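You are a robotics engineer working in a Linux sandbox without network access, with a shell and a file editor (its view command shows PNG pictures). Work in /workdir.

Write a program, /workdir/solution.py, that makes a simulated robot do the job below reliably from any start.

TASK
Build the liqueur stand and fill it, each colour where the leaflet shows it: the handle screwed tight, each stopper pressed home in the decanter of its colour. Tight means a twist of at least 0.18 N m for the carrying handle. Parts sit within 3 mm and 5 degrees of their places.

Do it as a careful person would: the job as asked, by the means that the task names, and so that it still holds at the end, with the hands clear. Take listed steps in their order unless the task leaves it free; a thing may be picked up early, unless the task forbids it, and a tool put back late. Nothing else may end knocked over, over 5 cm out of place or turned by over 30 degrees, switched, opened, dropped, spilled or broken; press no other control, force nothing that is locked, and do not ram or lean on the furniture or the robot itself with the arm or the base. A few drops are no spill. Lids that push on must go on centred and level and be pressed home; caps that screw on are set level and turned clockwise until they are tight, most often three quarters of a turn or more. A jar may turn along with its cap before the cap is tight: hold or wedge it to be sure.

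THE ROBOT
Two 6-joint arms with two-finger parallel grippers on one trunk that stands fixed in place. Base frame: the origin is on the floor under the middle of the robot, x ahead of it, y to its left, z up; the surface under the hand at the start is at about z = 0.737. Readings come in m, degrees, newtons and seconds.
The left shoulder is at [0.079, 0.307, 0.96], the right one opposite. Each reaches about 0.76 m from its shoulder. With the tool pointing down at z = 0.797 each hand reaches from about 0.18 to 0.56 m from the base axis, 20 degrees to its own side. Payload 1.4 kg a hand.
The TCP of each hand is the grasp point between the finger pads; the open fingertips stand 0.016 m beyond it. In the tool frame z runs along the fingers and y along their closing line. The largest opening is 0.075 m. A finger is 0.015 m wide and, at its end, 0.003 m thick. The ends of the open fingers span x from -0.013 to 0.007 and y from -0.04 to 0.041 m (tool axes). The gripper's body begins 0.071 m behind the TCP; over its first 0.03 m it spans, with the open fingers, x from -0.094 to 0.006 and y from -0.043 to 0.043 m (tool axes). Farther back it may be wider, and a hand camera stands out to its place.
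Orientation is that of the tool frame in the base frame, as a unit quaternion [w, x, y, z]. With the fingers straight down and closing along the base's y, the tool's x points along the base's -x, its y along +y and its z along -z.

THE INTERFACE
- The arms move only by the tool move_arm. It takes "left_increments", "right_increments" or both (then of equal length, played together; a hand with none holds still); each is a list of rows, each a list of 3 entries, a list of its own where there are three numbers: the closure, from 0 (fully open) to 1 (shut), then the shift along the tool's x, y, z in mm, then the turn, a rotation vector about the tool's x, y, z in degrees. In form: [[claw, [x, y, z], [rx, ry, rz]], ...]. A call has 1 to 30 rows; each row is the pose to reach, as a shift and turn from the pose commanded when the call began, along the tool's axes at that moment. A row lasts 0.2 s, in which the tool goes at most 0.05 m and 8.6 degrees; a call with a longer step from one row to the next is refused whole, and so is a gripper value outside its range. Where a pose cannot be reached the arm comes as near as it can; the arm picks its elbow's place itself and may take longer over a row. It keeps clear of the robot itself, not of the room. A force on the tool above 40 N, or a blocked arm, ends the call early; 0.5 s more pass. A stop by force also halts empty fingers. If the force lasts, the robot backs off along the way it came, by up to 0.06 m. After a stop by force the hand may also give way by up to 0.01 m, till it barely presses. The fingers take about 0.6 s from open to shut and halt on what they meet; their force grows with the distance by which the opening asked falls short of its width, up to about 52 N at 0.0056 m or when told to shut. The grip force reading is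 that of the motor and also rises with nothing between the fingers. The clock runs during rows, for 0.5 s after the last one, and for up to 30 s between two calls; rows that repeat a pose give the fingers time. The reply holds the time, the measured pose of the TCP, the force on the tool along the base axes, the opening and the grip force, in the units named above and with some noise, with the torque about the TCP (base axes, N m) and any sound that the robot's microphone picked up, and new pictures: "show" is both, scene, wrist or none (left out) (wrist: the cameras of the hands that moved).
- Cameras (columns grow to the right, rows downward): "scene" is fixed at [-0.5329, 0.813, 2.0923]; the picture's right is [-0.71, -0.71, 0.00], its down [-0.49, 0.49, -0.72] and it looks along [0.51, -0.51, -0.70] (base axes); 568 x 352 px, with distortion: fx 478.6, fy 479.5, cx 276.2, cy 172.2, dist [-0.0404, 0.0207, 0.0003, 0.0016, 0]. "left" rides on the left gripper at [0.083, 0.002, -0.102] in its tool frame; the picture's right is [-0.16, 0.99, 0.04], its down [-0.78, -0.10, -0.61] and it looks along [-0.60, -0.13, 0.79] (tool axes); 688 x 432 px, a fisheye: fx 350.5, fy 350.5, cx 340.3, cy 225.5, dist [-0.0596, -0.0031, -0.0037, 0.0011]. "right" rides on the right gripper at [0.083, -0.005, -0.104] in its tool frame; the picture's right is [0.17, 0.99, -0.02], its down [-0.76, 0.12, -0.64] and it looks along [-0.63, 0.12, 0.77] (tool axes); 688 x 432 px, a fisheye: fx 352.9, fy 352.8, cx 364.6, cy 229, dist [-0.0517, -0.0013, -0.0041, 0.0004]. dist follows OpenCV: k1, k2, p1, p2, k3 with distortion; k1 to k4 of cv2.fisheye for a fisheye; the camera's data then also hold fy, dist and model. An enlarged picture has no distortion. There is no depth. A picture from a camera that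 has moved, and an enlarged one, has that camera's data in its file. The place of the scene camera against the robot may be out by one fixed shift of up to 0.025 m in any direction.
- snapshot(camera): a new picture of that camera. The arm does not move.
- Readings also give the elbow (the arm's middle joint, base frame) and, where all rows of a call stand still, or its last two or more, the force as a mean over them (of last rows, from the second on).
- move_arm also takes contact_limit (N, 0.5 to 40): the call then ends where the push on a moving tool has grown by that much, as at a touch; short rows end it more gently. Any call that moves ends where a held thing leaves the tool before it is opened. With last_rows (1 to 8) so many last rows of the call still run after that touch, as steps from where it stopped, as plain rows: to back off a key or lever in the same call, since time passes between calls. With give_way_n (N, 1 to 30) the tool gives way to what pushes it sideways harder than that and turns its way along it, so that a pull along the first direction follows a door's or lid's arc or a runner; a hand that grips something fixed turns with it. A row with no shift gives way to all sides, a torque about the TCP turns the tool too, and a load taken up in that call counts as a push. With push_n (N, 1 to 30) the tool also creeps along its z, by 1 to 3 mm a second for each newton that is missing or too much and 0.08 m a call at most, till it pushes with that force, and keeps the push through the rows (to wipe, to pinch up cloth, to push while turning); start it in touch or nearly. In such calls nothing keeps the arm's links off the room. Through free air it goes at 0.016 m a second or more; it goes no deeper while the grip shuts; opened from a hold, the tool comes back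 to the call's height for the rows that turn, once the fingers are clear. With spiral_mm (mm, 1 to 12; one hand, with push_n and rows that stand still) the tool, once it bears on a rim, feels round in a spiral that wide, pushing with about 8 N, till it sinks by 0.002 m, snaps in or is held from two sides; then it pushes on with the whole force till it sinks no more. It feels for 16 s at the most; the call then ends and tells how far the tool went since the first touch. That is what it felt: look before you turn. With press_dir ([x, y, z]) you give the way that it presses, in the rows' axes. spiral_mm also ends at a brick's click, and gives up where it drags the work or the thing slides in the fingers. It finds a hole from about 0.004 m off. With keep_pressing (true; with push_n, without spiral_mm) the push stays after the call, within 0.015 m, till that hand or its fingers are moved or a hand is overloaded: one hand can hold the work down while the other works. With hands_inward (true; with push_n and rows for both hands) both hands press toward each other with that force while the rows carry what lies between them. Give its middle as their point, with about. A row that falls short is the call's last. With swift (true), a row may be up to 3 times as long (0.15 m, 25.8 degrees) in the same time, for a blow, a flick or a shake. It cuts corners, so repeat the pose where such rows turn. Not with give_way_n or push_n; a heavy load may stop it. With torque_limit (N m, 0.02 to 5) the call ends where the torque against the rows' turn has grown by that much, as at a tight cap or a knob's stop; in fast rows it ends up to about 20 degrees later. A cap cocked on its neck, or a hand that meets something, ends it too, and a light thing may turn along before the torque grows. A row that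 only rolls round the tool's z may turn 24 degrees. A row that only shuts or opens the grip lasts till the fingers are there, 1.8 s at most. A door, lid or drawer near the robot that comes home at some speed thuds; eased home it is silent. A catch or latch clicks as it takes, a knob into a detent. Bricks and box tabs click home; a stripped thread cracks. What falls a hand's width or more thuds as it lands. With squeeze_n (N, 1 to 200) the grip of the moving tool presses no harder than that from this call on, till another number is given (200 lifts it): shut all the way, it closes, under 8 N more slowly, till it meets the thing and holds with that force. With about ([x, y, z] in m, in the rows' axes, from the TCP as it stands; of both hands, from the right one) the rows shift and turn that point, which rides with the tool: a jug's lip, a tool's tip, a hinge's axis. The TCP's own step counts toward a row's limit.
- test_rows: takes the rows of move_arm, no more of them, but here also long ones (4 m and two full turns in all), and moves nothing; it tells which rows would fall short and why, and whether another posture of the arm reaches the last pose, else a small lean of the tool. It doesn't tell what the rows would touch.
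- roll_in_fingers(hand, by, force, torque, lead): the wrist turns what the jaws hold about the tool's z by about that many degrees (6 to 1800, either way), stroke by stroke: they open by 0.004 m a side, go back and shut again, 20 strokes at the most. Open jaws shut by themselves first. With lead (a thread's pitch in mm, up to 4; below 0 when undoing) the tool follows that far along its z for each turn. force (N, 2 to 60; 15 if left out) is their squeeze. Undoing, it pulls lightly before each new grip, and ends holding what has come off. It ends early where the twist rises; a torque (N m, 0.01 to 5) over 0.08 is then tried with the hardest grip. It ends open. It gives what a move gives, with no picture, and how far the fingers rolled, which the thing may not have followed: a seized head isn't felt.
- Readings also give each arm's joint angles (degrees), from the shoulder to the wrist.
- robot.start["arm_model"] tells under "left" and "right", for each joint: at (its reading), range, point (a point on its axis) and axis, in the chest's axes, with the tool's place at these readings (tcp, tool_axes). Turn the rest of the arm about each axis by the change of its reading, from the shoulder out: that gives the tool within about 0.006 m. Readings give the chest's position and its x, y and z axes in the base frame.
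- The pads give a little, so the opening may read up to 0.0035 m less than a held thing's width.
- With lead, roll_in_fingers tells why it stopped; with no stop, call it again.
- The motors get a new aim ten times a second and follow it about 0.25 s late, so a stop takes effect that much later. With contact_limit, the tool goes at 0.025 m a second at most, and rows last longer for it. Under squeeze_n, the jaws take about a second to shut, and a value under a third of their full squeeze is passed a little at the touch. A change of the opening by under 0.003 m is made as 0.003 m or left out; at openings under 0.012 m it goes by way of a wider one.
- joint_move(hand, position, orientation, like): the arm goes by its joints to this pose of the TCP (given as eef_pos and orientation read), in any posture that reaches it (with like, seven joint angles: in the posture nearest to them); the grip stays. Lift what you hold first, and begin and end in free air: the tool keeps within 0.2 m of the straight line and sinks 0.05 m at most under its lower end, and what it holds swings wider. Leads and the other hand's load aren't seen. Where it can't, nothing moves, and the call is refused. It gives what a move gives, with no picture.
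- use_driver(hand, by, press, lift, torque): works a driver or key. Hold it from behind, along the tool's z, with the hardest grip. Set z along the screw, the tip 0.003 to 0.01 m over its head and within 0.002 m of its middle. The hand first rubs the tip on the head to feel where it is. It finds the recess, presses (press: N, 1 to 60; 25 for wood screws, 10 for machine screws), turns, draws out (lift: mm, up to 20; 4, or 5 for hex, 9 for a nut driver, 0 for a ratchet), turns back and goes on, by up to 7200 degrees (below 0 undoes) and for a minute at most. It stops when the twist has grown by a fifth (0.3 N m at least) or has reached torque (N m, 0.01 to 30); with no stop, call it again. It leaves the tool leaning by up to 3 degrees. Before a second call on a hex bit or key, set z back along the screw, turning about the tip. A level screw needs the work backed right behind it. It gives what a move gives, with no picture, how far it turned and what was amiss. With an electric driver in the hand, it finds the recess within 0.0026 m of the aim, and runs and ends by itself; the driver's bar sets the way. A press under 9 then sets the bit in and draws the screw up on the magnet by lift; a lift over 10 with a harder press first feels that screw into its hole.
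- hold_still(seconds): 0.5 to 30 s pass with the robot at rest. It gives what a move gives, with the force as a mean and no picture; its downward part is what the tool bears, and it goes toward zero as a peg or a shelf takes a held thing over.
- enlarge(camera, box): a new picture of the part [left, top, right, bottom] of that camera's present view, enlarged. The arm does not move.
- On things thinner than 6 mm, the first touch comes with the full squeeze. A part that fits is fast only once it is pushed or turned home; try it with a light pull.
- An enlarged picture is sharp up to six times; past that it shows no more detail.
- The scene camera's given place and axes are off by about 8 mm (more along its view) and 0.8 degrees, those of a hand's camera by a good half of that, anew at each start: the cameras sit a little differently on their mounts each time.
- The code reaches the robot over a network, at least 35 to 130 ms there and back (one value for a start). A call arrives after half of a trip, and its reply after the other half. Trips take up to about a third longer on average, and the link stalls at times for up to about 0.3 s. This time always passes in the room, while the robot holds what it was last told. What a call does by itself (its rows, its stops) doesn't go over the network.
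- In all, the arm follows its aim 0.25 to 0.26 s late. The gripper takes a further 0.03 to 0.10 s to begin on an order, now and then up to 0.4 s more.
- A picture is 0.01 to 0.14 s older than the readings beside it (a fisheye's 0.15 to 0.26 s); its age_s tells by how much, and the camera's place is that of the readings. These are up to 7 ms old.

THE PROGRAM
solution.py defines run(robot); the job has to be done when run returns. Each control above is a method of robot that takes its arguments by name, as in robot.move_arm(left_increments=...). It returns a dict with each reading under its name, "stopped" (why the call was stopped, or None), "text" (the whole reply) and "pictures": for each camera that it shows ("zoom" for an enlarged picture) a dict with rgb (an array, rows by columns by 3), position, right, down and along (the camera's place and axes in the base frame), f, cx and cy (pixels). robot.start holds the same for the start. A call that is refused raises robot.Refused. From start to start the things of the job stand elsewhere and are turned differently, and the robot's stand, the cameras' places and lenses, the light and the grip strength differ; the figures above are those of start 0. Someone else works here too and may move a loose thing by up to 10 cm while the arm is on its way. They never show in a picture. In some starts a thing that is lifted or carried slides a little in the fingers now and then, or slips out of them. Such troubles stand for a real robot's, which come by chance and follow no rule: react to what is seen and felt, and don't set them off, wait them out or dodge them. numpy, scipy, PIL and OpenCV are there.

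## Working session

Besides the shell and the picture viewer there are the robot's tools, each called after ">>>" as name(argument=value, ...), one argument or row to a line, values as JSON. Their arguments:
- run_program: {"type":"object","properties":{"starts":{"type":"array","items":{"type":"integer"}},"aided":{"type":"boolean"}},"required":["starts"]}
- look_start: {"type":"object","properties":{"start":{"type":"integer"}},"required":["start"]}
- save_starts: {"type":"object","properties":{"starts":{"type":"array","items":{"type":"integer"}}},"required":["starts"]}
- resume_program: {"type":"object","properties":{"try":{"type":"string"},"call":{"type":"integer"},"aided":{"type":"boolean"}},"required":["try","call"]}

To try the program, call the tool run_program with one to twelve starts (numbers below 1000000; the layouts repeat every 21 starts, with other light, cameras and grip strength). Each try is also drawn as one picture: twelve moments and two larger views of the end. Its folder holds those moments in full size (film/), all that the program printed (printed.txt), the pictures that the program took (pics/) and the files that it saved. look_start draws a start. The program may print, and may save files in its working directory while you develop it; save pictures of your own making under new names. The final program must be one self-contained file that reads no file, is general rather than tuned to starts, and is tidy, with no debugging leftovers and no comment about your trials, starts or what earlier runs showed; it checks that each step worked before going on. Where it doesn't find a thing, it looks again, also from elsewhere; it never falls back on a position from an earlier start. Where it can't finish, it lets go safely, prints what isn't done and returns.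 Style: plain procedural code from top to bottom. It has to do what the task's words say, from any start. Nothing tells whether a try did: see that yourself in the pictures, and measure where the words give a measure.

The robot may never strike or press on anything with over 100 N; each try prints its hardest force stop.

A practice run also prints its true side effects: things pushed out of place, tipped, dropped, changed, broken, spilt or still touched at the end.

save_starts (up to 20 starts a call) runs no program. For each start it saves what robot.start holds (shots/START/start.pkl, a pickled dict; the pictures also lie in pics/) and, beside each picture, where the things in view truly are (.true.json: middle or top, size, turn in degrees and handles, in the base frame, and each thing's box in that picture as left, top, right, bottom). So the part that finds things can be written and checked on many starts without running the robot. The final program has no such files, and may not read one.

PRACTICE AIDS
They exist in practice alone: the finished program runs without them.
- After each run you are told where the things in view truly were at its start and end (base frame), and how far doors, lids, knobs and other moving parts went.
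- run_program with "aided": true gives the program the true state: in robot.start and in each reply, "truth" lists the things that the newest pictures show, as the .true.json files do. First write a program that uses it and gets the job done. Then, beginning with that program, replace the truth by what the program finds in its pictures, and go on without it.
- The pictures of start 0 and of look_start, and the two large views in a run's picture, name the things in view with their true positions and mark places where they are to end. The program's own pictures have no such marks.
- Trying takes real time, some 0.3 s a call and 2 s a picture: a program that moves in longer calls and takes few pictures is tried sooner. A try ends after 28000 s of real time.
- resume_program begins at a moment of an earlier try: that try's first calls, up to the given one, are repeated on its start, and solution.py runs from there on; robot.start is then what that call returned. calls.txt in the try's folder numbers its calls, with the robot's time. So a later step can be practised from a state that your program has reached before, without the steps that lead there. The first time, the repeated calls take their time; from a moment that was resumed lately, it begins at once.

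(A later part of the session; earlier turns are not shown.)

```bash
cd /workdir && ls && ls src dev runs && wc -l src/*.py dev/*.py && cat src/10_head.py src/15_arm.py src/20_shapes.py
```

```text
__pycache__
dev
pics
runs
shots
solution.py
src
start0
v
dev:
a1.py
a2.py
a3.py
a4.py
a5.py
a6.py
a6b.py
a7.py
a8.py
b1.py
b2.py
b3.py
b4.py
b5.py
b6.py
b7.py
c1.py
c2.py
c3.py
c4.py
e1.py
e2.py
fake.py
geofit.py
k.py
kin0.py
layout.py
lib.py
mk.sh
mont.py
rep.py
shim.py
show.py
x1.py
x2.py
x3.py
x4.py
x5.py
x6.py

runs:
003_start0
004_start0
004_start13
004_start5
005_start5
007_start0
007_start13
007_start3
007_start8
008_start1
008_start11
008_start14
008_start16
008_start17
008_start19
008_start4
008_start7
009_start0
009_start3
010_start0
011_start0
012_start0
013_start0
014_start0

src:
10_head.py
15_arm.py
20_shapes.py
30_fit.py
32_calibrate.py
34_clear.py
40_move.py
45_base.py
60_grips.py
70_handle.py
   119 src/10_head.py
    93 src/15_arm.py
   202 src/20_shapes.py
   153 src/30_fit.py
    58 src/32_calibrate.py
   127 src/34_clear.py
   161 src/40_move.py
   117 src/45_base.py
    81 src/60_grips.py
   113 src/70_handle.py
    75 dev/a1.py
    40 dev/a2.py
    44 dev/a3.py
    22 dev/a4.py
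     7 dev/a5.py
    29 dev/a6.py
    22 dev/a6b.py
    15 dev/a7.py
    17 dev/a8.py
    24 dev/b1.py
    36 dev/b2.py
    15 dev/b3.py
    18 dev/b4.py
    18 dev/b5.py
     8 dev/b6.py
     9 dev/b7.py
    11 dev/c1.py
    17 dev/c2.py
    26 dev/c3.py
    11 dev/c4.py
    38 dev/e1.py
    54 dev/e2.py
    51 dev/fake.py
    29 dev/geofit.py
    90 dev/k.py
    38 dev/kin0.py
    25 dev/layout.py
    12 dev/lib.py
    13 dev/mont.py
    16 dev/rep.py
    75 dev/shim.py
    22 dev/show.py
    30 dev/x1.py
    26 dev/x2.py
    31 dev/x3.py
    29 dev/x4.py
    38 dev/x5.py
    29 dev/x6.py
  2334 total
"""Build the liqueur stand and fill it as its leaflet shows.

The hand cameras first calibrate both arms on the stand's base. Each part is then found by
matching its outline, measured again in the fingers, and led into its place by sight.
Poses are 4 x 4 matrices; lengths are in metres unless a name or a comment says otherwise.
"""
import itertools

import cv2
import numpy as np
from scipy.sparse.csgraph import dijkstra
from scipy.spatial.distance import cdist
from scipy.spatial.transform import Rotation

MM = 0.001
DEG = np.pi / 180
UP = np.array([0.0, 0.0, 1.0])
SIDE = {"left": 1, "right": -1}
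OTHER = {"left": "right", "right": "left"}
TABLE_HEIGHT = 0.74

# What is known of the room and of each arm; run() fills both.
world = {}
arms = {}


# ---------------------------------------------------------------- poses

def unit(v):
    v = np.asarray(v, float)
    return v / np.maximum(np.linalg.norm(v, axis=-1, keepdims=True), 1e-12)


def length(v):
    return np.linalg.norm(v, axis=-1)


def turn(vector):
    """The rotation matrices of rotation vectors."""
    angle = length(vector)[..., None, None]
    cross = np.cross(np.eye(3), unit(vector)[..., None, :])
    return np.eye(3) + np.sin(angle) * cross + (1 - np.cos(angle)) * cross @ cross


def turn_vector(matrix):
    return Rotation.from_matrix(np.array(matrix).reshape(-1, 3, 3)).as_rotvec().reshape(matrix.shape[:-1])


def about(axis, angle):
    """Rotations about the x, y or z axis (0, 1, 2), for one angle or an array of them."""
    angle = np.asarray(angle, float)
    out = np.zeros(angle.shape + (3, 3))
    i, j = (axis + 1) % 3, (axis + 2) % 3
    out[..., axis, axis] = 1
    out[..., i, i] = out[..., j, j] = np.cos(angle)
    out[..., j, i] = np.sin(angle)
    out[..., i, j] = -out[..., j, i]
    return out


def pose(position=(0, 0, 0), axes=np.eye(3)):
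    position = np.asarray(position, float)
    out = np.zeros(np.broadcast_shapes(position.shape[:-1], axes.shape[:-2]) + (4, 4))
    out[..., :3, :3] = axes
    out[..., :3, 3] = position
    out[..., 3, 3] = 1
    return out


def rotate(axes, v):
    return (axes @ np.asarray(v, float)[..., None])[..., 0]


def inverse(T):
    axes = np.swapaxes(T[..., :3, :3], -1, -2)
    return pose(-rotate(axes, T[..., :3, 3]), axes)


def nudge(x):
    """The pose made of a rotation vector and a shift."""
    return pose(x[..., 3:], turn(x[..., :3]))


def as_nudge(T):
    return np.concatenate([turn_vector(T[..., :3, :3]), T[..., :3, 3]], axis=-1)


def shifted(T, shift):
    return pose(T[..., :3, 3] + shift, T[..., :3, :3])


def to_world(T, points):
    return np.asarray(points) @ T[:3, :3].T + T[:3, 3]


def to_local(T, points):
    return (np.asarray(points) - T[:3, 3]) @ T[:3, :3]


def align(a, b):
    """The least rotation that takes direction a to direction b."""
    axis = np.cross(a, b)
    return turn(unit(axis) * np.arctan2(length(axis), np.dot(a, b)))


def between(A, B, share):
    share = np.asarray(share, float)[..., None]
    spin = turn_vector(A[:3, :3].T @ B[:3, :3])
    return pose(A[:3, 3] + share * (B[:3, 3] - A[:3, 3]), A[:3, :3] @ turn(share * spin))


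def yaw_of(T):
    return np.arctan2(T[..., 1, 0], T[..., 0, 0])


def wrap(angle, period=2 * np.pi):
    return (angle + period / 2) % period - period / 2


# ---------------------------------------------------------------- kinematics of the arms
# Joints: shoulder yaw, shoulder pitch, elbow, wrist pitch, wrist yaw, roll.

LINKS = np.array([[0, 0, 0], [0.02, 0, 0], [0, 0, 0.264], [0.245, 0, 0.06], [0.074, 0, 0], [0, 0, 0]])
JOINT_AXES = (2, 1, 1, 1, 2, 0)
JOINT_RANGE = DEG * np.array([[-100, -50, -64, -87, -78, -117], [100, 110, 84, 87, 78, 117]])
LINK_WEIGHTS = [(0, (0, 0, 0)), (14, (0, 0, 0.13)), (10, (0.12, 0, 0.03)),
                (4.4, (0.04, 0, 0)), (4, (0.02, 0, 0)), (6, (0.08, 0, 0))]
FLANGE = pose((0.1663, 0, -0.044), about(1, np.pi / 2))
SHOULDER = {hand: pose((0.06, 0.3 * side, 0.96)) for hand, side in SIDE.items()}
TIP = 0.016
WIDEST = 0.075

# How an arm differs from its readings. Rows: the joints' zeros, their sag per N m, their play,
# the shoulder's pose and the camera's pose.
USUAL_ERRORS = np.array([[0] * 6, DEG * np.array([0, 0.03, 0.03, 0.3, 0.3, 0]),
                         DEG * np.array([0.1, 0, 0, 0.12, 0.12, 0.03]), [0, -0.012, 0, 0, 0, 0], [0] * 6])
ERROR_SPREAD = np.array([DEG * np.array([1.2, 1.2, 1.2, 3, 2, 2]), DEG * np.array([0, 0.04, 0.05, 0.2, 0.2, 0]),
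                         DEG * np.array([0.04, 0, 0, 0.05, 0.05, 0.03]),
                         [0.004, 0.006, 0, 0.0015, 0.0015, 0.002], [0.006] * 3 + [0.004, 0.003, 0.006]])


def link_frames(q):
    """The frames of the six links and of the tool, as seen from the shoulder."""
    frames = [np.eye(4)]
    for j in range(6):
        frames.append(frames[-1] @ pose(LINKS[j], about(JOINT_AXES[j], q[..., j])))
    return frames[1:] + [frames[-1] @ FLANGE]


def solve_joints(T):
    """Joint angles for tool poses as seen from the shoulder; out of reach, the elbow is straight."""
    wrist = T @ inverse(FLANGE)
    x, y, z = np.moveaxis(wrist[..., :3, 3], -1, 0)
    yaw = np.arctan2(y, x)
    axes = about(2, -yaw) @ wrist[..., :3, :3]
    pitch = np.arctan2(-axes[..., 2, 0], axes[..., 0, 0])
    out, up = np.hypot(x, y) - LINKS[1, 0] - LINKS[4, 0] * np.cos(pitch), z + LINKS[4, 0] * np.sin(pitch)
    upper, fore = length(LINKS[2:4])
    bend = np.arccos(np.clip((out ** 2 + up ** 2 - upper ** 2 - fore ** 2) / (2 * upper * fore), -1, 1))
    shoulder = np.arctan2(out, up) - np.arctan2(fore * np.sin(bend), upper + fore * np.cos(bend))
    elbow = bend - np.arctan2(LINKS[3, 0], LINKS[3, 2])
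    return np.stack([yaw, shoulder, elbow, pitch - shoulder - elbow, np.arcsin(np.clip(axes[..., 1, 0], -1, 1)),
                     np.arctan2(-axes[..., 1, 2], axes[..., 1, 1])], axis=-1)


def leeway(q):
    """The angle left before a joint reaches the end of its range, or the wrist gets too near the shoulder's axis."""
    pitches = np.cumsum(q[..., 1:4], axis=-1)
    out = (LINKS[2:5, 0] * np.cos(pitches) + LINKS[2:5, 2] * np.sin(pitches)).sum(-1)
    return np.minimum(np.minimum(q - JOINT_RANGE[0], JOINT_RANGE[1] - q).min(-1), (out - 0.09) * 3)


def sag(errors, q, drift):
    """How far the links hang from their motors; unloaded joints trail their last motion."""
    frames = link_frames(q)
    load, moment, weight = np.zeros(q.shape), 0, 0
    for j in range(5, 0, -1):
        origin, axis = frames[j][..., :3, 3], frames[j][..., :3, JOINT_AXES[j]]
        moment = moment + LINK_WEIGHTS[j][0] * (origin + rotate(frames[j][..., :3, :3], LINK_WEIGHTS[j][1]))
        weight += LINK_WEIGHTS[j][0]
        lever = moment - weight * origin
        load[..., j] = lever[..., 0] * axis[..., 1] - lever[..., 1] * axis[..., 0]
    loaded = np.tanh(load / 0.1)
    return errors[..., 1, :] * load + errors[..., 2, :] * (loaded - drift * (1 - np.abs(loaded)))


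def true_frames(hand, errors, q, drift=0.0):
    q = q + errors[..., 0, :]
    root = SHOULDER[hand] @ nudge(errors[..., 3, :])
    return [root @ frame for frame in link_frames(q + sag(errors, q, drift))]


def tool_at(hand, q):
    return true_frames(hand, arms[hand]["errors"], q)[-1]


def tool_pose(hand):
    arm = arms[hand]
    return true_frames(hand, arm["errors"], arm["q"], arm["drift"])[-1]


def camera_mount(hand):
    return arms[hand]["mount"] @ nudge(arms[hand]["errors"][4])


def joints_for(hand, T, drift=0.0):
    """The joint readings at which the tool truly has pose T."""
    errors = arms[hand]["errors"]
    q = solve_joints(inverse(SHOULDER[hand] @ nudge(errors[3])) @ T)
    return q - sag(errors, q, drift) - errors[0]


# ---------------------------------------------------------------- shapes of the things
# All in mm for a set of nominal size; world["scale"] is measured on the base.

# Turned parts: (height, radius) from the foot up, and which of these corners are eight-sided.
PROFILE = {
    "pillar": [(0, 2.5), (2.2, 4), (12, 4), (12, 8.5), (15, 8.5), (17, 6.5), (21, 7.5), (30, 7.5), (34, 6.5),
               (36, 8.5), (39, 8.5), (39, 3), (44, 3), (48, 1)],
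    "glass": [(0, 12.5), (3, 15), (52, 15), (56, 15), (56, 12.8)],
    "decanter": [(0, 23), (4, 26), (48, 26), (56, 26), (70, 26), (82, 22), (92, 11.3), (114, 11.3),
                 (114, 11.9), (118, 11.9), (118, 8.9)],
    "stopper": [(0, 5.5), (3, 6.9), (15, 7.3), (15, 12.5), (29, 12.5), (38, 7), (38, 4.9), (40, 3.9)],
    "handle": [(0, 16), (4.8, 16), (5.7, 15.3), (5.7, 9), (15.7, 9), (22, 5), (60, 6), (85, 5), (90, 8),
               (95, 16), (113, 16), (119, 9)],
    "post": [(22.3, 9), (49.6, 9), (49.6, 4), (65.2, 4), (66.8, 2.9)],
}
EIGHT_SIDED = {"stopper": (3, 4, 5), "handle": (8, 9, 10, 11)}
GILT_BORDERS = {"glass": (2,), "decanter": (2, 3)}

# Slabs: half length, half width, thickness; and their holes: x, y, radius.
SLAB = {"base": (121.8, 86.8, 22.3), "plate": (115, 81, 5), "rack": (140, 22, 20)}
CORNERS = [(x, y) for x in (-103, 103) for y in (-68, 68)]
BACK_ROW = [(-58, 56), (0, 56), (58, 56)]
FRONT_ROW = [(-58, -56), (0, -56), (58, -56)]
MIDDLE_ROW = [(-55, 0), (55, 0)]
HOLES = {
    "base": [(x, y, 4.1) for x, y in CORNERS],
    "plate": ([(x, y, 4.0) for x, y in CORNERS] + [(0, 0, 4.8)]
              + [(x, y, 16) for x, y in BACK_ROW + FRONT_ROW] + [(x, y, 27) for x, y in MIDDLE_ROW]),
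    "rack": [],
}
GILT_RING = 2.0


def sized(mm):
    return np.asarray(mm, float) * MM * world["scale"]


def height_of(kind):
    return float(sized(PROFILE[kind][-1][0] if kind in PROFILE else SLAB[kind][2]))


def radius_of(kind):
    return float(sized(max(r for _, r in PROFILE[kind])))


def middle_of(thing):
    return to_world(thing["T"], np.mean(bounds(thing), axis=0))


def upright(thing):
    return thing["T"][2, 2] > 0.7


def bounds(thing):
    kind = thing["kind"]
    if kind in PROFILE:
        r = radius_of(kind)
        return np.array([[-r, -r, 0], [r, r, height_of(kind)]])
    if kind in SLAB:
        a, b, c = sized(SLAB[kind])
        return np.array([[-a, -b, 0], [a, b, height_of("post") if kind == "base" else c]])
    if kind == "fingers":
        return np.array([[-0.097, -0.066, -0.09], [0.007, 0.066, TIP]])
    return np.asarray(thing["box"], float)


def box_distance(points, low, high):
    out = np.maximum(low - points, points - high)
    return length(np.maximum(out, 0)) + np.minimum(out.max(-1), 0)


def turned_distance(kind, points):
    profile = sized(PROFILE[kind])
    r, z = np.hypot(points[..., 0], points[..., 1]), points[..., 2]
    if kind in EIGHT_SIDED:
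        z0, z1 = profile[[EIGHT_SIDED[kind][0], EIGHT_SIDED[kind][-1]], 0]
        flat = np.cos(wrap(np.arctan2(points[..., 1], points[..., 0]) - np.pi / 8, np.pi / 4)) / np.cos(np.pi / 8)
        r = np.where((z > z0) & (z < z1), r * flat, r)
    chain = np.vstack([[profile[0, 0], 0], profile, [profile[-1, 0], 0]])
    step = np.diff(chain, axis=0)
    dz, dr = z[..., None] - chain[:-1, 0], r[..., None] - chain[:-1, 1]
    along = np.clip((dz * step[:, 0] + dr * step[:, 1]) / ((step ** 2).sum(1) + 1e-15), 0, 1)
    gap = np.sqrt(((dz - along * step[:, 0]) ** 2 + (dr - along * step[:, 1]) ** 2).min(-1))
    heights = profile[:, 0] + 1e-9 * np.arange(len(profile))
    return np.where(r < np.interp(z, heights, profile[:, 1], left=-1, right=-1), -gap, gap)


def finger_distance(points, opening):
    """Both fingers and their cross bar, in the tool frame."""
    x, y, z = points[..., 0], np.abs(points[..., 1]) - opening / 2, points[..., 2]
    slant = np.minimum((-0.019 + z - x) * 0.707, (0.005 + z - 0.55 * x) * 0.876)
    thick = np.maximum(0.0044 - 0.17 * z, 0.001 - 0.42 * z)
    finger = np.maximum.reduce([x - 0.007, z - 0.014, slant, -y, (y - thick) * 0.95, -0.097 - x, -0.07 - z])
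    bar = box_distance(points, np.array([-0.097, -0.045, -0.09]), np.array([0.007, 0.045, -0.055]))
    return np.minimum(finger, bar)


def distance(thing, points):
    """Signed distance from a thing's surface, of points given in its own frame."""
    kind = thing["kind"]
    if kind in PROFILE:
        return turned_distance(kind, points)
    if kind == "fingers":
        return finger_distance(points, thing["opening"])
    if kind not in SLAB:
        return box_distance(points, *bounds(thing))
    a, b, c = sized(SLAB[kind])
    gap = box_distance(points, np.array([-a, -b, 0]), np.array([a, b, c]))
    if kind == "base":
        return np.minimum(gap, turned_distance("post", points))
    for x, y, r in sized(HOLES[kind]).reshape(-1, 3):
        gap = np.maximum(gap, r - np.hypot(points[..., 0] - x, points[..., 1] - y))
    return gap


def hides(thing, eye, points, margin):
    """Which points the thing, grown by margin, hides from the eye (all in the thing's frame)."""
    low, high = bounds(thing) + [[-abs(margin)], [abs(margin)]]
    ray = eye - points
    ray[np.abs(ray) < 1e-9] = 1e-9
    a, b = (low - points) / ray, (high - points) / ray
    enter, leave = np.maximum(np.minimum(a, b).max(1), 0), np.minimum(np.maximum(a, b).min(1), 1)
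    hidden = enter < leave
    if hidden.any():
        share = enter[hidden, None] + (leave - enter)[hidden, None] * np.linspace(0.05, 1, 22) ** 1.5
        samples = points[hidden, None] + ray[hidden, None] * share[..., None]
        hidden[hidden] = (distance(thing, samples) < margin).any(1)
    return hidden


def line_points(a, b, step):
    a, b = np.asarray(a, float), np.asarray(b, float)
    count = int(length(b - a) / step + 0.7)
    share = (np.arange(count)[:, None] + 0.5) / max(count, 1)
    return np.hstack([a + share * (b - a), np.tile(unit(b - a), (count, 1))])


def ring_points(x, y, z, r, step, eight_sided=False):
    count = 8 * max(1, int(2 * np.pi * r / step / 8 + 0.7))
    angle = (np.arange(count) + 0.5) * 2 * np.pi / count
    normal = angle - wrap(angle - np.pi / 8, np.pi / 4) if eight_sided else angle
    reach = r * np.cos(np.pi / 8) / np.cos(angle - normal) if eight_sided else r
    return np.stack([x + reach * np.cos(angle), y + reach * np.sin(angle), z + 0 * angle,
                     -np.sin(normal), np.cos(normal), 0 * angle], axis=1)


def turned_outline(kind, eye, step):
    profile = sized(PROFILE[kind])
    eight = EIGHT_SIDED.get(kind, ())
    chain = np.vstack([[profile[0, 0], 0], profile, [profile[-1, 0], 0]])
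    normals = unit(np.diff(chain, axis=0)) * [1, -1]
    far, bearing = np.hypot(eye[0], eye[1]), np.arctan2(eye[1], eye[0])
    parts = []
    for i, (z, r) in enumerate(profile):
        ring = ring_points(0, 0, z, r, step, i in eight)
        outward = ring[:, 4] * eye[0] - ring[:, 3] * eye[1] - r
        below, above = (nr * outward + nz * (eye[2] - z) > 0 for nr, nz in normals[i:i + 2])
        marked = normals[i] @ normals[i + 1] < 0.72 or i in GILT_BORDERS.get(kind, ()) or i == len(profile) - 1
        parts.append(ring[below | above if marked else below != above])
        nr, nz = normals[i + 1]
        if i + 1 == len(profile) or nr < 0.05:
            continue
        cosine = (r - nz * (eye[2] - z) / nr) / max(far, 1e-9)
        angles = bearing + np.arccos(cosine) * np.array([1, -1]) if abs(cosine) < 1 else np.zeros(0)
        if i in eight and i + 1 in eight:
            angles = np.arange(8) * np.pi / 4 if nr > 0.99 else angles - wrap(angles, np.pi / 4)
        for angle in angles:
            parts.append(line_points(*[(q * np.cos(angle), q * np.sin(angle), h) for h, q in profile[i:i + 2]], step))
    return parts


def slab_outline(kind, eye, step, pixel):
    a, b, c = sized(SLAB[kind])
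    face = c if eye[2] > c / 2 else 0.0
    corners = np.array([[a, b, face], [-a, b, face], [-a, -b, face], [a, -b, face]])
    parts = []
    for p, q in zip(corners, np.roll(corners, -1, axis=0)):
        outward = np.cross(unit(q - p), UP)
        side_width = c * (unit(eye - (p + q) / 2) @ outward)
        # A side that shows only as a sliver puts two edges too close together to tell apart.
        if not 0 < side_width < 5 * pixel:
            parts.append(line_points(p, q, 2 * step))
    for x, y, r in HOLES[kind]:
        gilt = GILT_RING if r > 10 and face else 0
        parts.append(ring_points(*sized([x, y]), face, sized(r + gilt), step * (1.5 if r > 10 else 0.4)))
    return parts + (turned_outline("post", eye, step * 0.6) if kind == "base" else [])


def finger_outline(step):
    """The outer edges of the fully open fingers."""
    chain = np.array([(-5, -0.4, 13.6), (7, -0.3, 13.4), (7, 2.1, 13.6), (7, 7, -13.5), (7, 14.6, -31)]) * MM + [0, WIDEST / 2, 0]
    return [line_points(a * [1, side, 1], b * [1, side, 1], step) for a, b in zip(chain, chain[1:]) for side in (1, -1)]


def outline(kind, eye, step, pixel=0.0):
    """Points and directions along the edges that a thing shows to an eye, in its own frame."""
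    if kind == "fingers":
        return np.hsplit(np.vstack(finger_outline(step / 2)), 2)
    edges = np.vstack(turned_outline(kind, eye, step) if kind in PROFILE else slab_outline(kind, eye, step, pixel))
    return np.hsplit(edges[~hides({"kind": kind}, eye, edges[:, :3], -0.08 * MM)], 2)
```

```bash
cd /workdir && cat src/30_fit.py src/32_calibrate.py
```

```text
# ---------------------------------------------------------------- fitting shapes to pictures

def project(view, points):
    """Pixels of points given in the camera's frame."""
    return view["f"] * points[..., :2] / np.maximum(points[..., 2:], 1e-3) + view["centre"]


def in_picture(view, pixels, border=3):
    return ((pixels > border) & (pixels < np.array(view["rgb"].shape[1::-1]) - 1 - border)).all(-1)


def sample(image, pixels):
    pixels = np.asarray(pixels, np.float32)
    flat = pixels.reshape(-1, pixels.shape[-2], 2)
    values = cv2.remap(image, flat, None, cv2.INTER_LINEAR, borderMode=cv2.BORDER_REPLICATE)
    return values.reshape(pixels.shape[:-1] + image.shape[2:])


def contrast(view, blur):
    """Brightness and two colour differences, weighted so that a change of colour counts most."""
    if blur not in view["cache"]:
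        mix = np.array([[0.2, 0.2, 0.2], [1.0, -1.0, 0.0], [0.5, 0.5, -1.0]], np.float32)
        view["cache"][blur] = cv2.GaussianBlur(cv2.transform(view["rgb"].astype(np.float32), mix), (0, 0), blur)
    return view["cache"][blur]


def unhidden(view, points, skip=None):
    """Which points (camera frame) are hidden neither by the fingers nor by another known thing."""
    free = np.ones(len(points), bool)
    for thing in view["fingers"] + world["things"]:
        if thing is not skip and thing["T"] is not None and not thing.get("rough"):
            local = inverse(thing["T"]) @ view["T"]
            margin = 0.8 * MM if thing["kind"] == "fingers" or thing["kind"] in PROFILE else -MM
            free[free] = ~hides(thing, local[:3, 3], to_world(local, points[free]), margin)
    return free


def seen_outline(view, thing, X, spacing):
    """The edge points of a thing at pose X in the camera's frame that this picture can show."""
    eye = inverse(X)[:3, 3]
    pixel = max(to_world(X, np.mean(bounds(thing), axis=0))[2], 0.08) / view["f"]
    points, along = outline(thing["kind"], eye, min(spacing * pixel, 5 * MM), pixel)
    placed = to_world(X, points)
    keep = in_picture(view, project(view, placed), 5) & (placed[:, 2] > 0.02)
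    keep[keep] = unhidden(view, placed[keep], thing)
    return points[keep], along[keep]


def pixels_and_normals(view, X, points, along):
    pixels = project(view, to_world(X, points))
    tangent = unit(project(view, to_world(X, points + 1e-4 * along)) - pixels)
    return pixels, tangent[:, ::-1] * [1, -1]


def edge_profiles(view, pixels, normals, reach):
    """Edge strength across each outline point; edges that run another way count less."""
    blur = 0.8 if reach < 5 else 1.4 if reach < 14 else 2.5
    image = contrast(view, blur)
    offsets = np.linspace(-1.2, 1.2, 25) * reach
    tangent = normals[:, None, ::-1] * [1, -1] * blur
    across = normals[:, None] * blur * 0.7
    middle = pixels[:, None] + normals[:, None] * offsets[:, None]
    a, b, c, d = (sample(image, middle + i * across + j * tangent) for i in (1, -1) for j in (1, -1))
    return offsets, np.maximum(length(a + b - c - d) - 0.7 * length(a - b + c - d), 0)


def nearest_edges(view, pixels, normals, reach):
    """For each outline point: how far off its edge lies, and how clear that edge is (0 to 1)."""
    offsets, strength = edge_profiles(view, pixels, normals, reach)
    before, here, after = strength[:, :-2], strength[:, 1:-1], strength[:, 2:]
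    merit = np.sqrt(here) * (here >= before) * (here > after) * np.exp(-0.5 * (offsets[1:-1] / reach / 0.8) ** 2)
    best = np.arange(len(pixels)), merit.argmax(1)
    a, b, c = before[best], here[best], after[best]
    fine = np.clip(0.5 * (a - c) / np.minimum(a - 2 * b + c, -1e-6), -0.5, 0.5)
    return offsets[1:-1][best[1]] + fine * (offsets[1] - offsets[0]), (merit[best] > 0) * b ** 2 / (b ** 2 + 50)


def edge_map(view, shrink):
    """How clearly an edge of each of eight directions passes each pixel of the shrunk picture."""
    key = ("edges", shrink)
    if key not in view["cache"]:
        image = cv2.resize(contrast(view, 0.8), None, fx=1 / shrink, fy=1 / shrink, interpolation=cv2.INTER_AREA)
        gx, gy = cv2.Sobel(image, -1, 1, 0, scale=0.25), cv2.Sobel(image, -1, 0, 1, scale=0.25)
        total = np.ones((1, 3), np.float32)
        xx, xy, yy = (cv2.transform(g, total) for g in (gx * gx, gx * gy, gy * gy))
        layers = []
        for angle in np.arange(8) * np.pi / 4:
            match = np.maximum(((xx - yy) * float(np.cos(angle)) + xy * float(2 * np.sin(angle))) / (xx + yy + 60), 0)
            layers.append((255 * cv2.GaussianBlur(match * match, (0, 0), 0.7)).astype(np.uint8))
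        view["cache"][key] = np.array(layers)
    return view["cache"][key]


def edge_support(view, pixels, normals, shrink):
    layers = edge_map(view, shrink)
    layer = np.rint(np.arctan2(normals[..., 1], normals[..., 0]) * 8 / np.pi).astype(int) % 8
    cell = np.clip(((pixels + 0.5) / shrink).astype(np.int32), 0, np.array(layers.shape[:0:-1]) - 1)
    return layers[layer, cell[..., 1], cell[..., 0]] / np.float32(255)


def slide_outline(view, thing, X, doubt, ways):
    """Shift the thing along two ways (camera frame), within doubt, to where its outline fits best."""
    points, along = seen_outline(view, thing, X, 9)
    if len(points) < 12:
        return X
    normals = pixels_and_normals(view, X, points, along)[1]
    points = to_world(X, points)
    pixel = points[:, 2].mean() / view["f"]
    shrink = 1 if doubt < 10 * pixel else 2 if doubt < 30 * pixel else 4
    steps = np.linspace(-doubt, doubt, 2 * int(doubt / pixel / shrink) + 3)
    shifts = np.array(list(itertools.product(steps, steps))) @ ways.T
    score = edge_support(view, project(view, points + shifts[:, None]), normals, shrink).mean(1)
    return shifted(X, shifts[np.argmax(score * (1 - 0.12 * (length(shifts) / doubt) ** 2))])


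def fit(view, thing, spread, doubt=0.0, reaches=(9, 5, 3, 2, 2), axes=np.eye(3)):
    """Fit a thing's outline to one picture, starting from where it is thought to be.

    spread is how far its turn (degrees) and place (mm) may be out, along the axes and about its
    middle. Returns its pose in the camera's frame, the share of its outline that was matched,
    and the information that the picture holds on that pose; None where too little of it shows.
    """
    centre = pose(np.mean(bounds(thing), axis=0))
    start = inverse(view["T"]) @ thing["T"]
    stiffness = np.kron(np.eye(2), thing["T"][:3, :3].T @ axes) / (np.asarray(spread) * np.repeat([DEG, MM], 3))
    stiffness = stiffness @ stiffness.T
    loosest = view["T"][:3, :3].T @ axes[:, np.argsort(spread[3:])[1:]]
    X = slide_outline(view, thing, start, doubt, loosest) if doubt else start
    for reach in reaches:
        points, along = seen_outline(view, thing, X, 7)
        if len(points) < 12:
            return None
        pixels, normals = pixels_and_normals(view, X, points, along)
        offset, clear = nearest_edges(view, pixels, normals, reach)
        found = pixels + normals * offset[:, None]
        # Neighbouring edge points err together, so many of them count as few.
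        worth = min(1.0, 40 / len(points)) / 0.4 ** 2
        for _ in range(3):
            placed = to_world(X, points)
            miss = ((found - project(view, placed)) * normals).sum(1)
            slope = np.column_stack([normals, -(normals * placed[:, :2]).sum(1) / placed[:, 2]])
            slope = (slope * view["f"] / placed[:, 2:]) @ X[:3, :3]
            J = np.hstack([np.cross(points - centre[:3, 3], slope), slope])
            weight = worth * clear / (1 + (miss / (0.15 + 0.3 * reach)) ** 2) ** 1.5
            info = J.T @ (J * weight[:, None])
            pull = as_nudge(inverse(X @ centre) @ start @ centre)
            step = np.linalg.solve(info + stiffness, J.T @ (weight * miss) + stiffness @ pull)
            X = X @ centre @ nudge(step) @ inverse(centre)
    tolerance = max(1.0, 0.15 * MM * view["f"] / placed[:, 2].mean())
    return {"X": X, "T": view["T"] @ X, "match": float(np.mean(clear * (np.abs(miss) < tolerance))),
            "info": info, "centre": centre, "count": len(points)}


# ---------------------------------------------------------------- learning the arms' errors

def note_sighting(view, thing, found):
    """Keep where a picture showed the base or the plate, with the weight that it deserves."""
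    X = found["X"] @ found["centre"]
    back = inverse(X)
    carry = np.block([[back[:3, :3], np.zeros((3, 3))], [np.cross(back[:3, 3], back[:3, :3].T).T, back[:3, :3]]])
    shake = carry * np.repeat([0.05 * DEG, 0.25 * MM], 3)
    doubt = np.linalg.inv(found["info"] + np.eye(6)) + shake @ shake.T
    world["sightings"].append({"hand": view["hand"], "q": view["q"], "drift": view["drift"], "thing": thing, "X": X,
                               "scale": world["scale"], "weight": np.linalg.inv(np.linalg.cholesky(doubt))})


def adjust_arms():
    """Find the arms' errors, the set's size and the poses that explain all sightings best."""
    sightings = world["sightings"]
    things = {s["thing"]["kind"]: s["thing"] for s in sightings}
    size = USUAL_ERRORS.size

    def unpack(x):
        errors = {hand: USUAL_ERRORS + x[:, i * size:(i + 1) * size].reshape(-1, 5, 6) * ERROR_SPREAD
                  for i, hand in enumerate(SIDE)}
        scale = 1 + 0.05 * x[:, -1]
        places = x[:, 2 * size:-1].reshape(len(x), -1, 4) * 0.1
        return errors, scale, {kind: pose(t["T"][:3, 3] + places[:, i, :3], about(2, yaw_of(t["T"]) + places[:, i, 3]))
                               for i, (kind, t) in enumerate(things.items())}

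    def misses(x):
        errors, scale, poses = unpack(x)
        out = []
        for s in sightings:
            hand = s["hand"]
            camera = true_frames(hand, errors[hand], s["q"], s["drift"])[-1] @ arms[hand]["mount"] @ nudge(errors[hand][:, 4])
            centre = pose(np.mean(bounds(s["thing"]), axis=0) * scale[:, None] / world["scale"])
            seen = pose(s["X"][:3, 3] * scale[:, None] / s["scale"], s["X"][:3, :3])
            out.append(as_nudge(inverse(camera @ seen) @ poses[s["thing"]["kind"]] @ centre) @ s["weight"].T)
        for hand, arm in arms.items():
            if "fingers" in arm:
                miss = as_nudge(arm["mount"] @ nudge(errors[hand][:, 4]) @ arm["fingers"])
                out.append(miss / [1, 1, 1, MM, 0.25 * MM, MM])
        return np.stack(out, axis=1)

    x = np.concatenate([((arms[hand]["errors"] - USUAL_ERRORS) / np.maximum(ERROR_SPREAD, 1e-9)).ravel() for hand in SIDE]
                       + [np.zeros(4 * len(things)), [(world["scale"] - 1) / 0.05]])
    for tolerance in (1e4, 1e4, 20, 6, 4, 4):
        values = misses(x + 1e-5 * np.eye(len(x) + 1, len(x), -1))
        trust = (1 + (length(values[0]) / tolerance) ** 2)[:, None] ** -0.5
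        J = ((values[1:] - values[0]) * trust / 1e-5).reshape(len(x), -1)
        x = x - np.linalg.solve(J @ J.T + np.eye(len(x)), J @ (values[0] * trust).ravel() + x)
    errors, scale, poses = unpack(x[None])
    for hand in SIDE:
        arms[hand]["errors"] = errors[hand][0]
    for kind, thing in things.items():
        thing["T"] = poses[kind][0]
    world["scale"], world["table"] = float(scale[0]), float(poses["base"][0, 2, 3])
    return length(values[0])[:len(sightings)]
```

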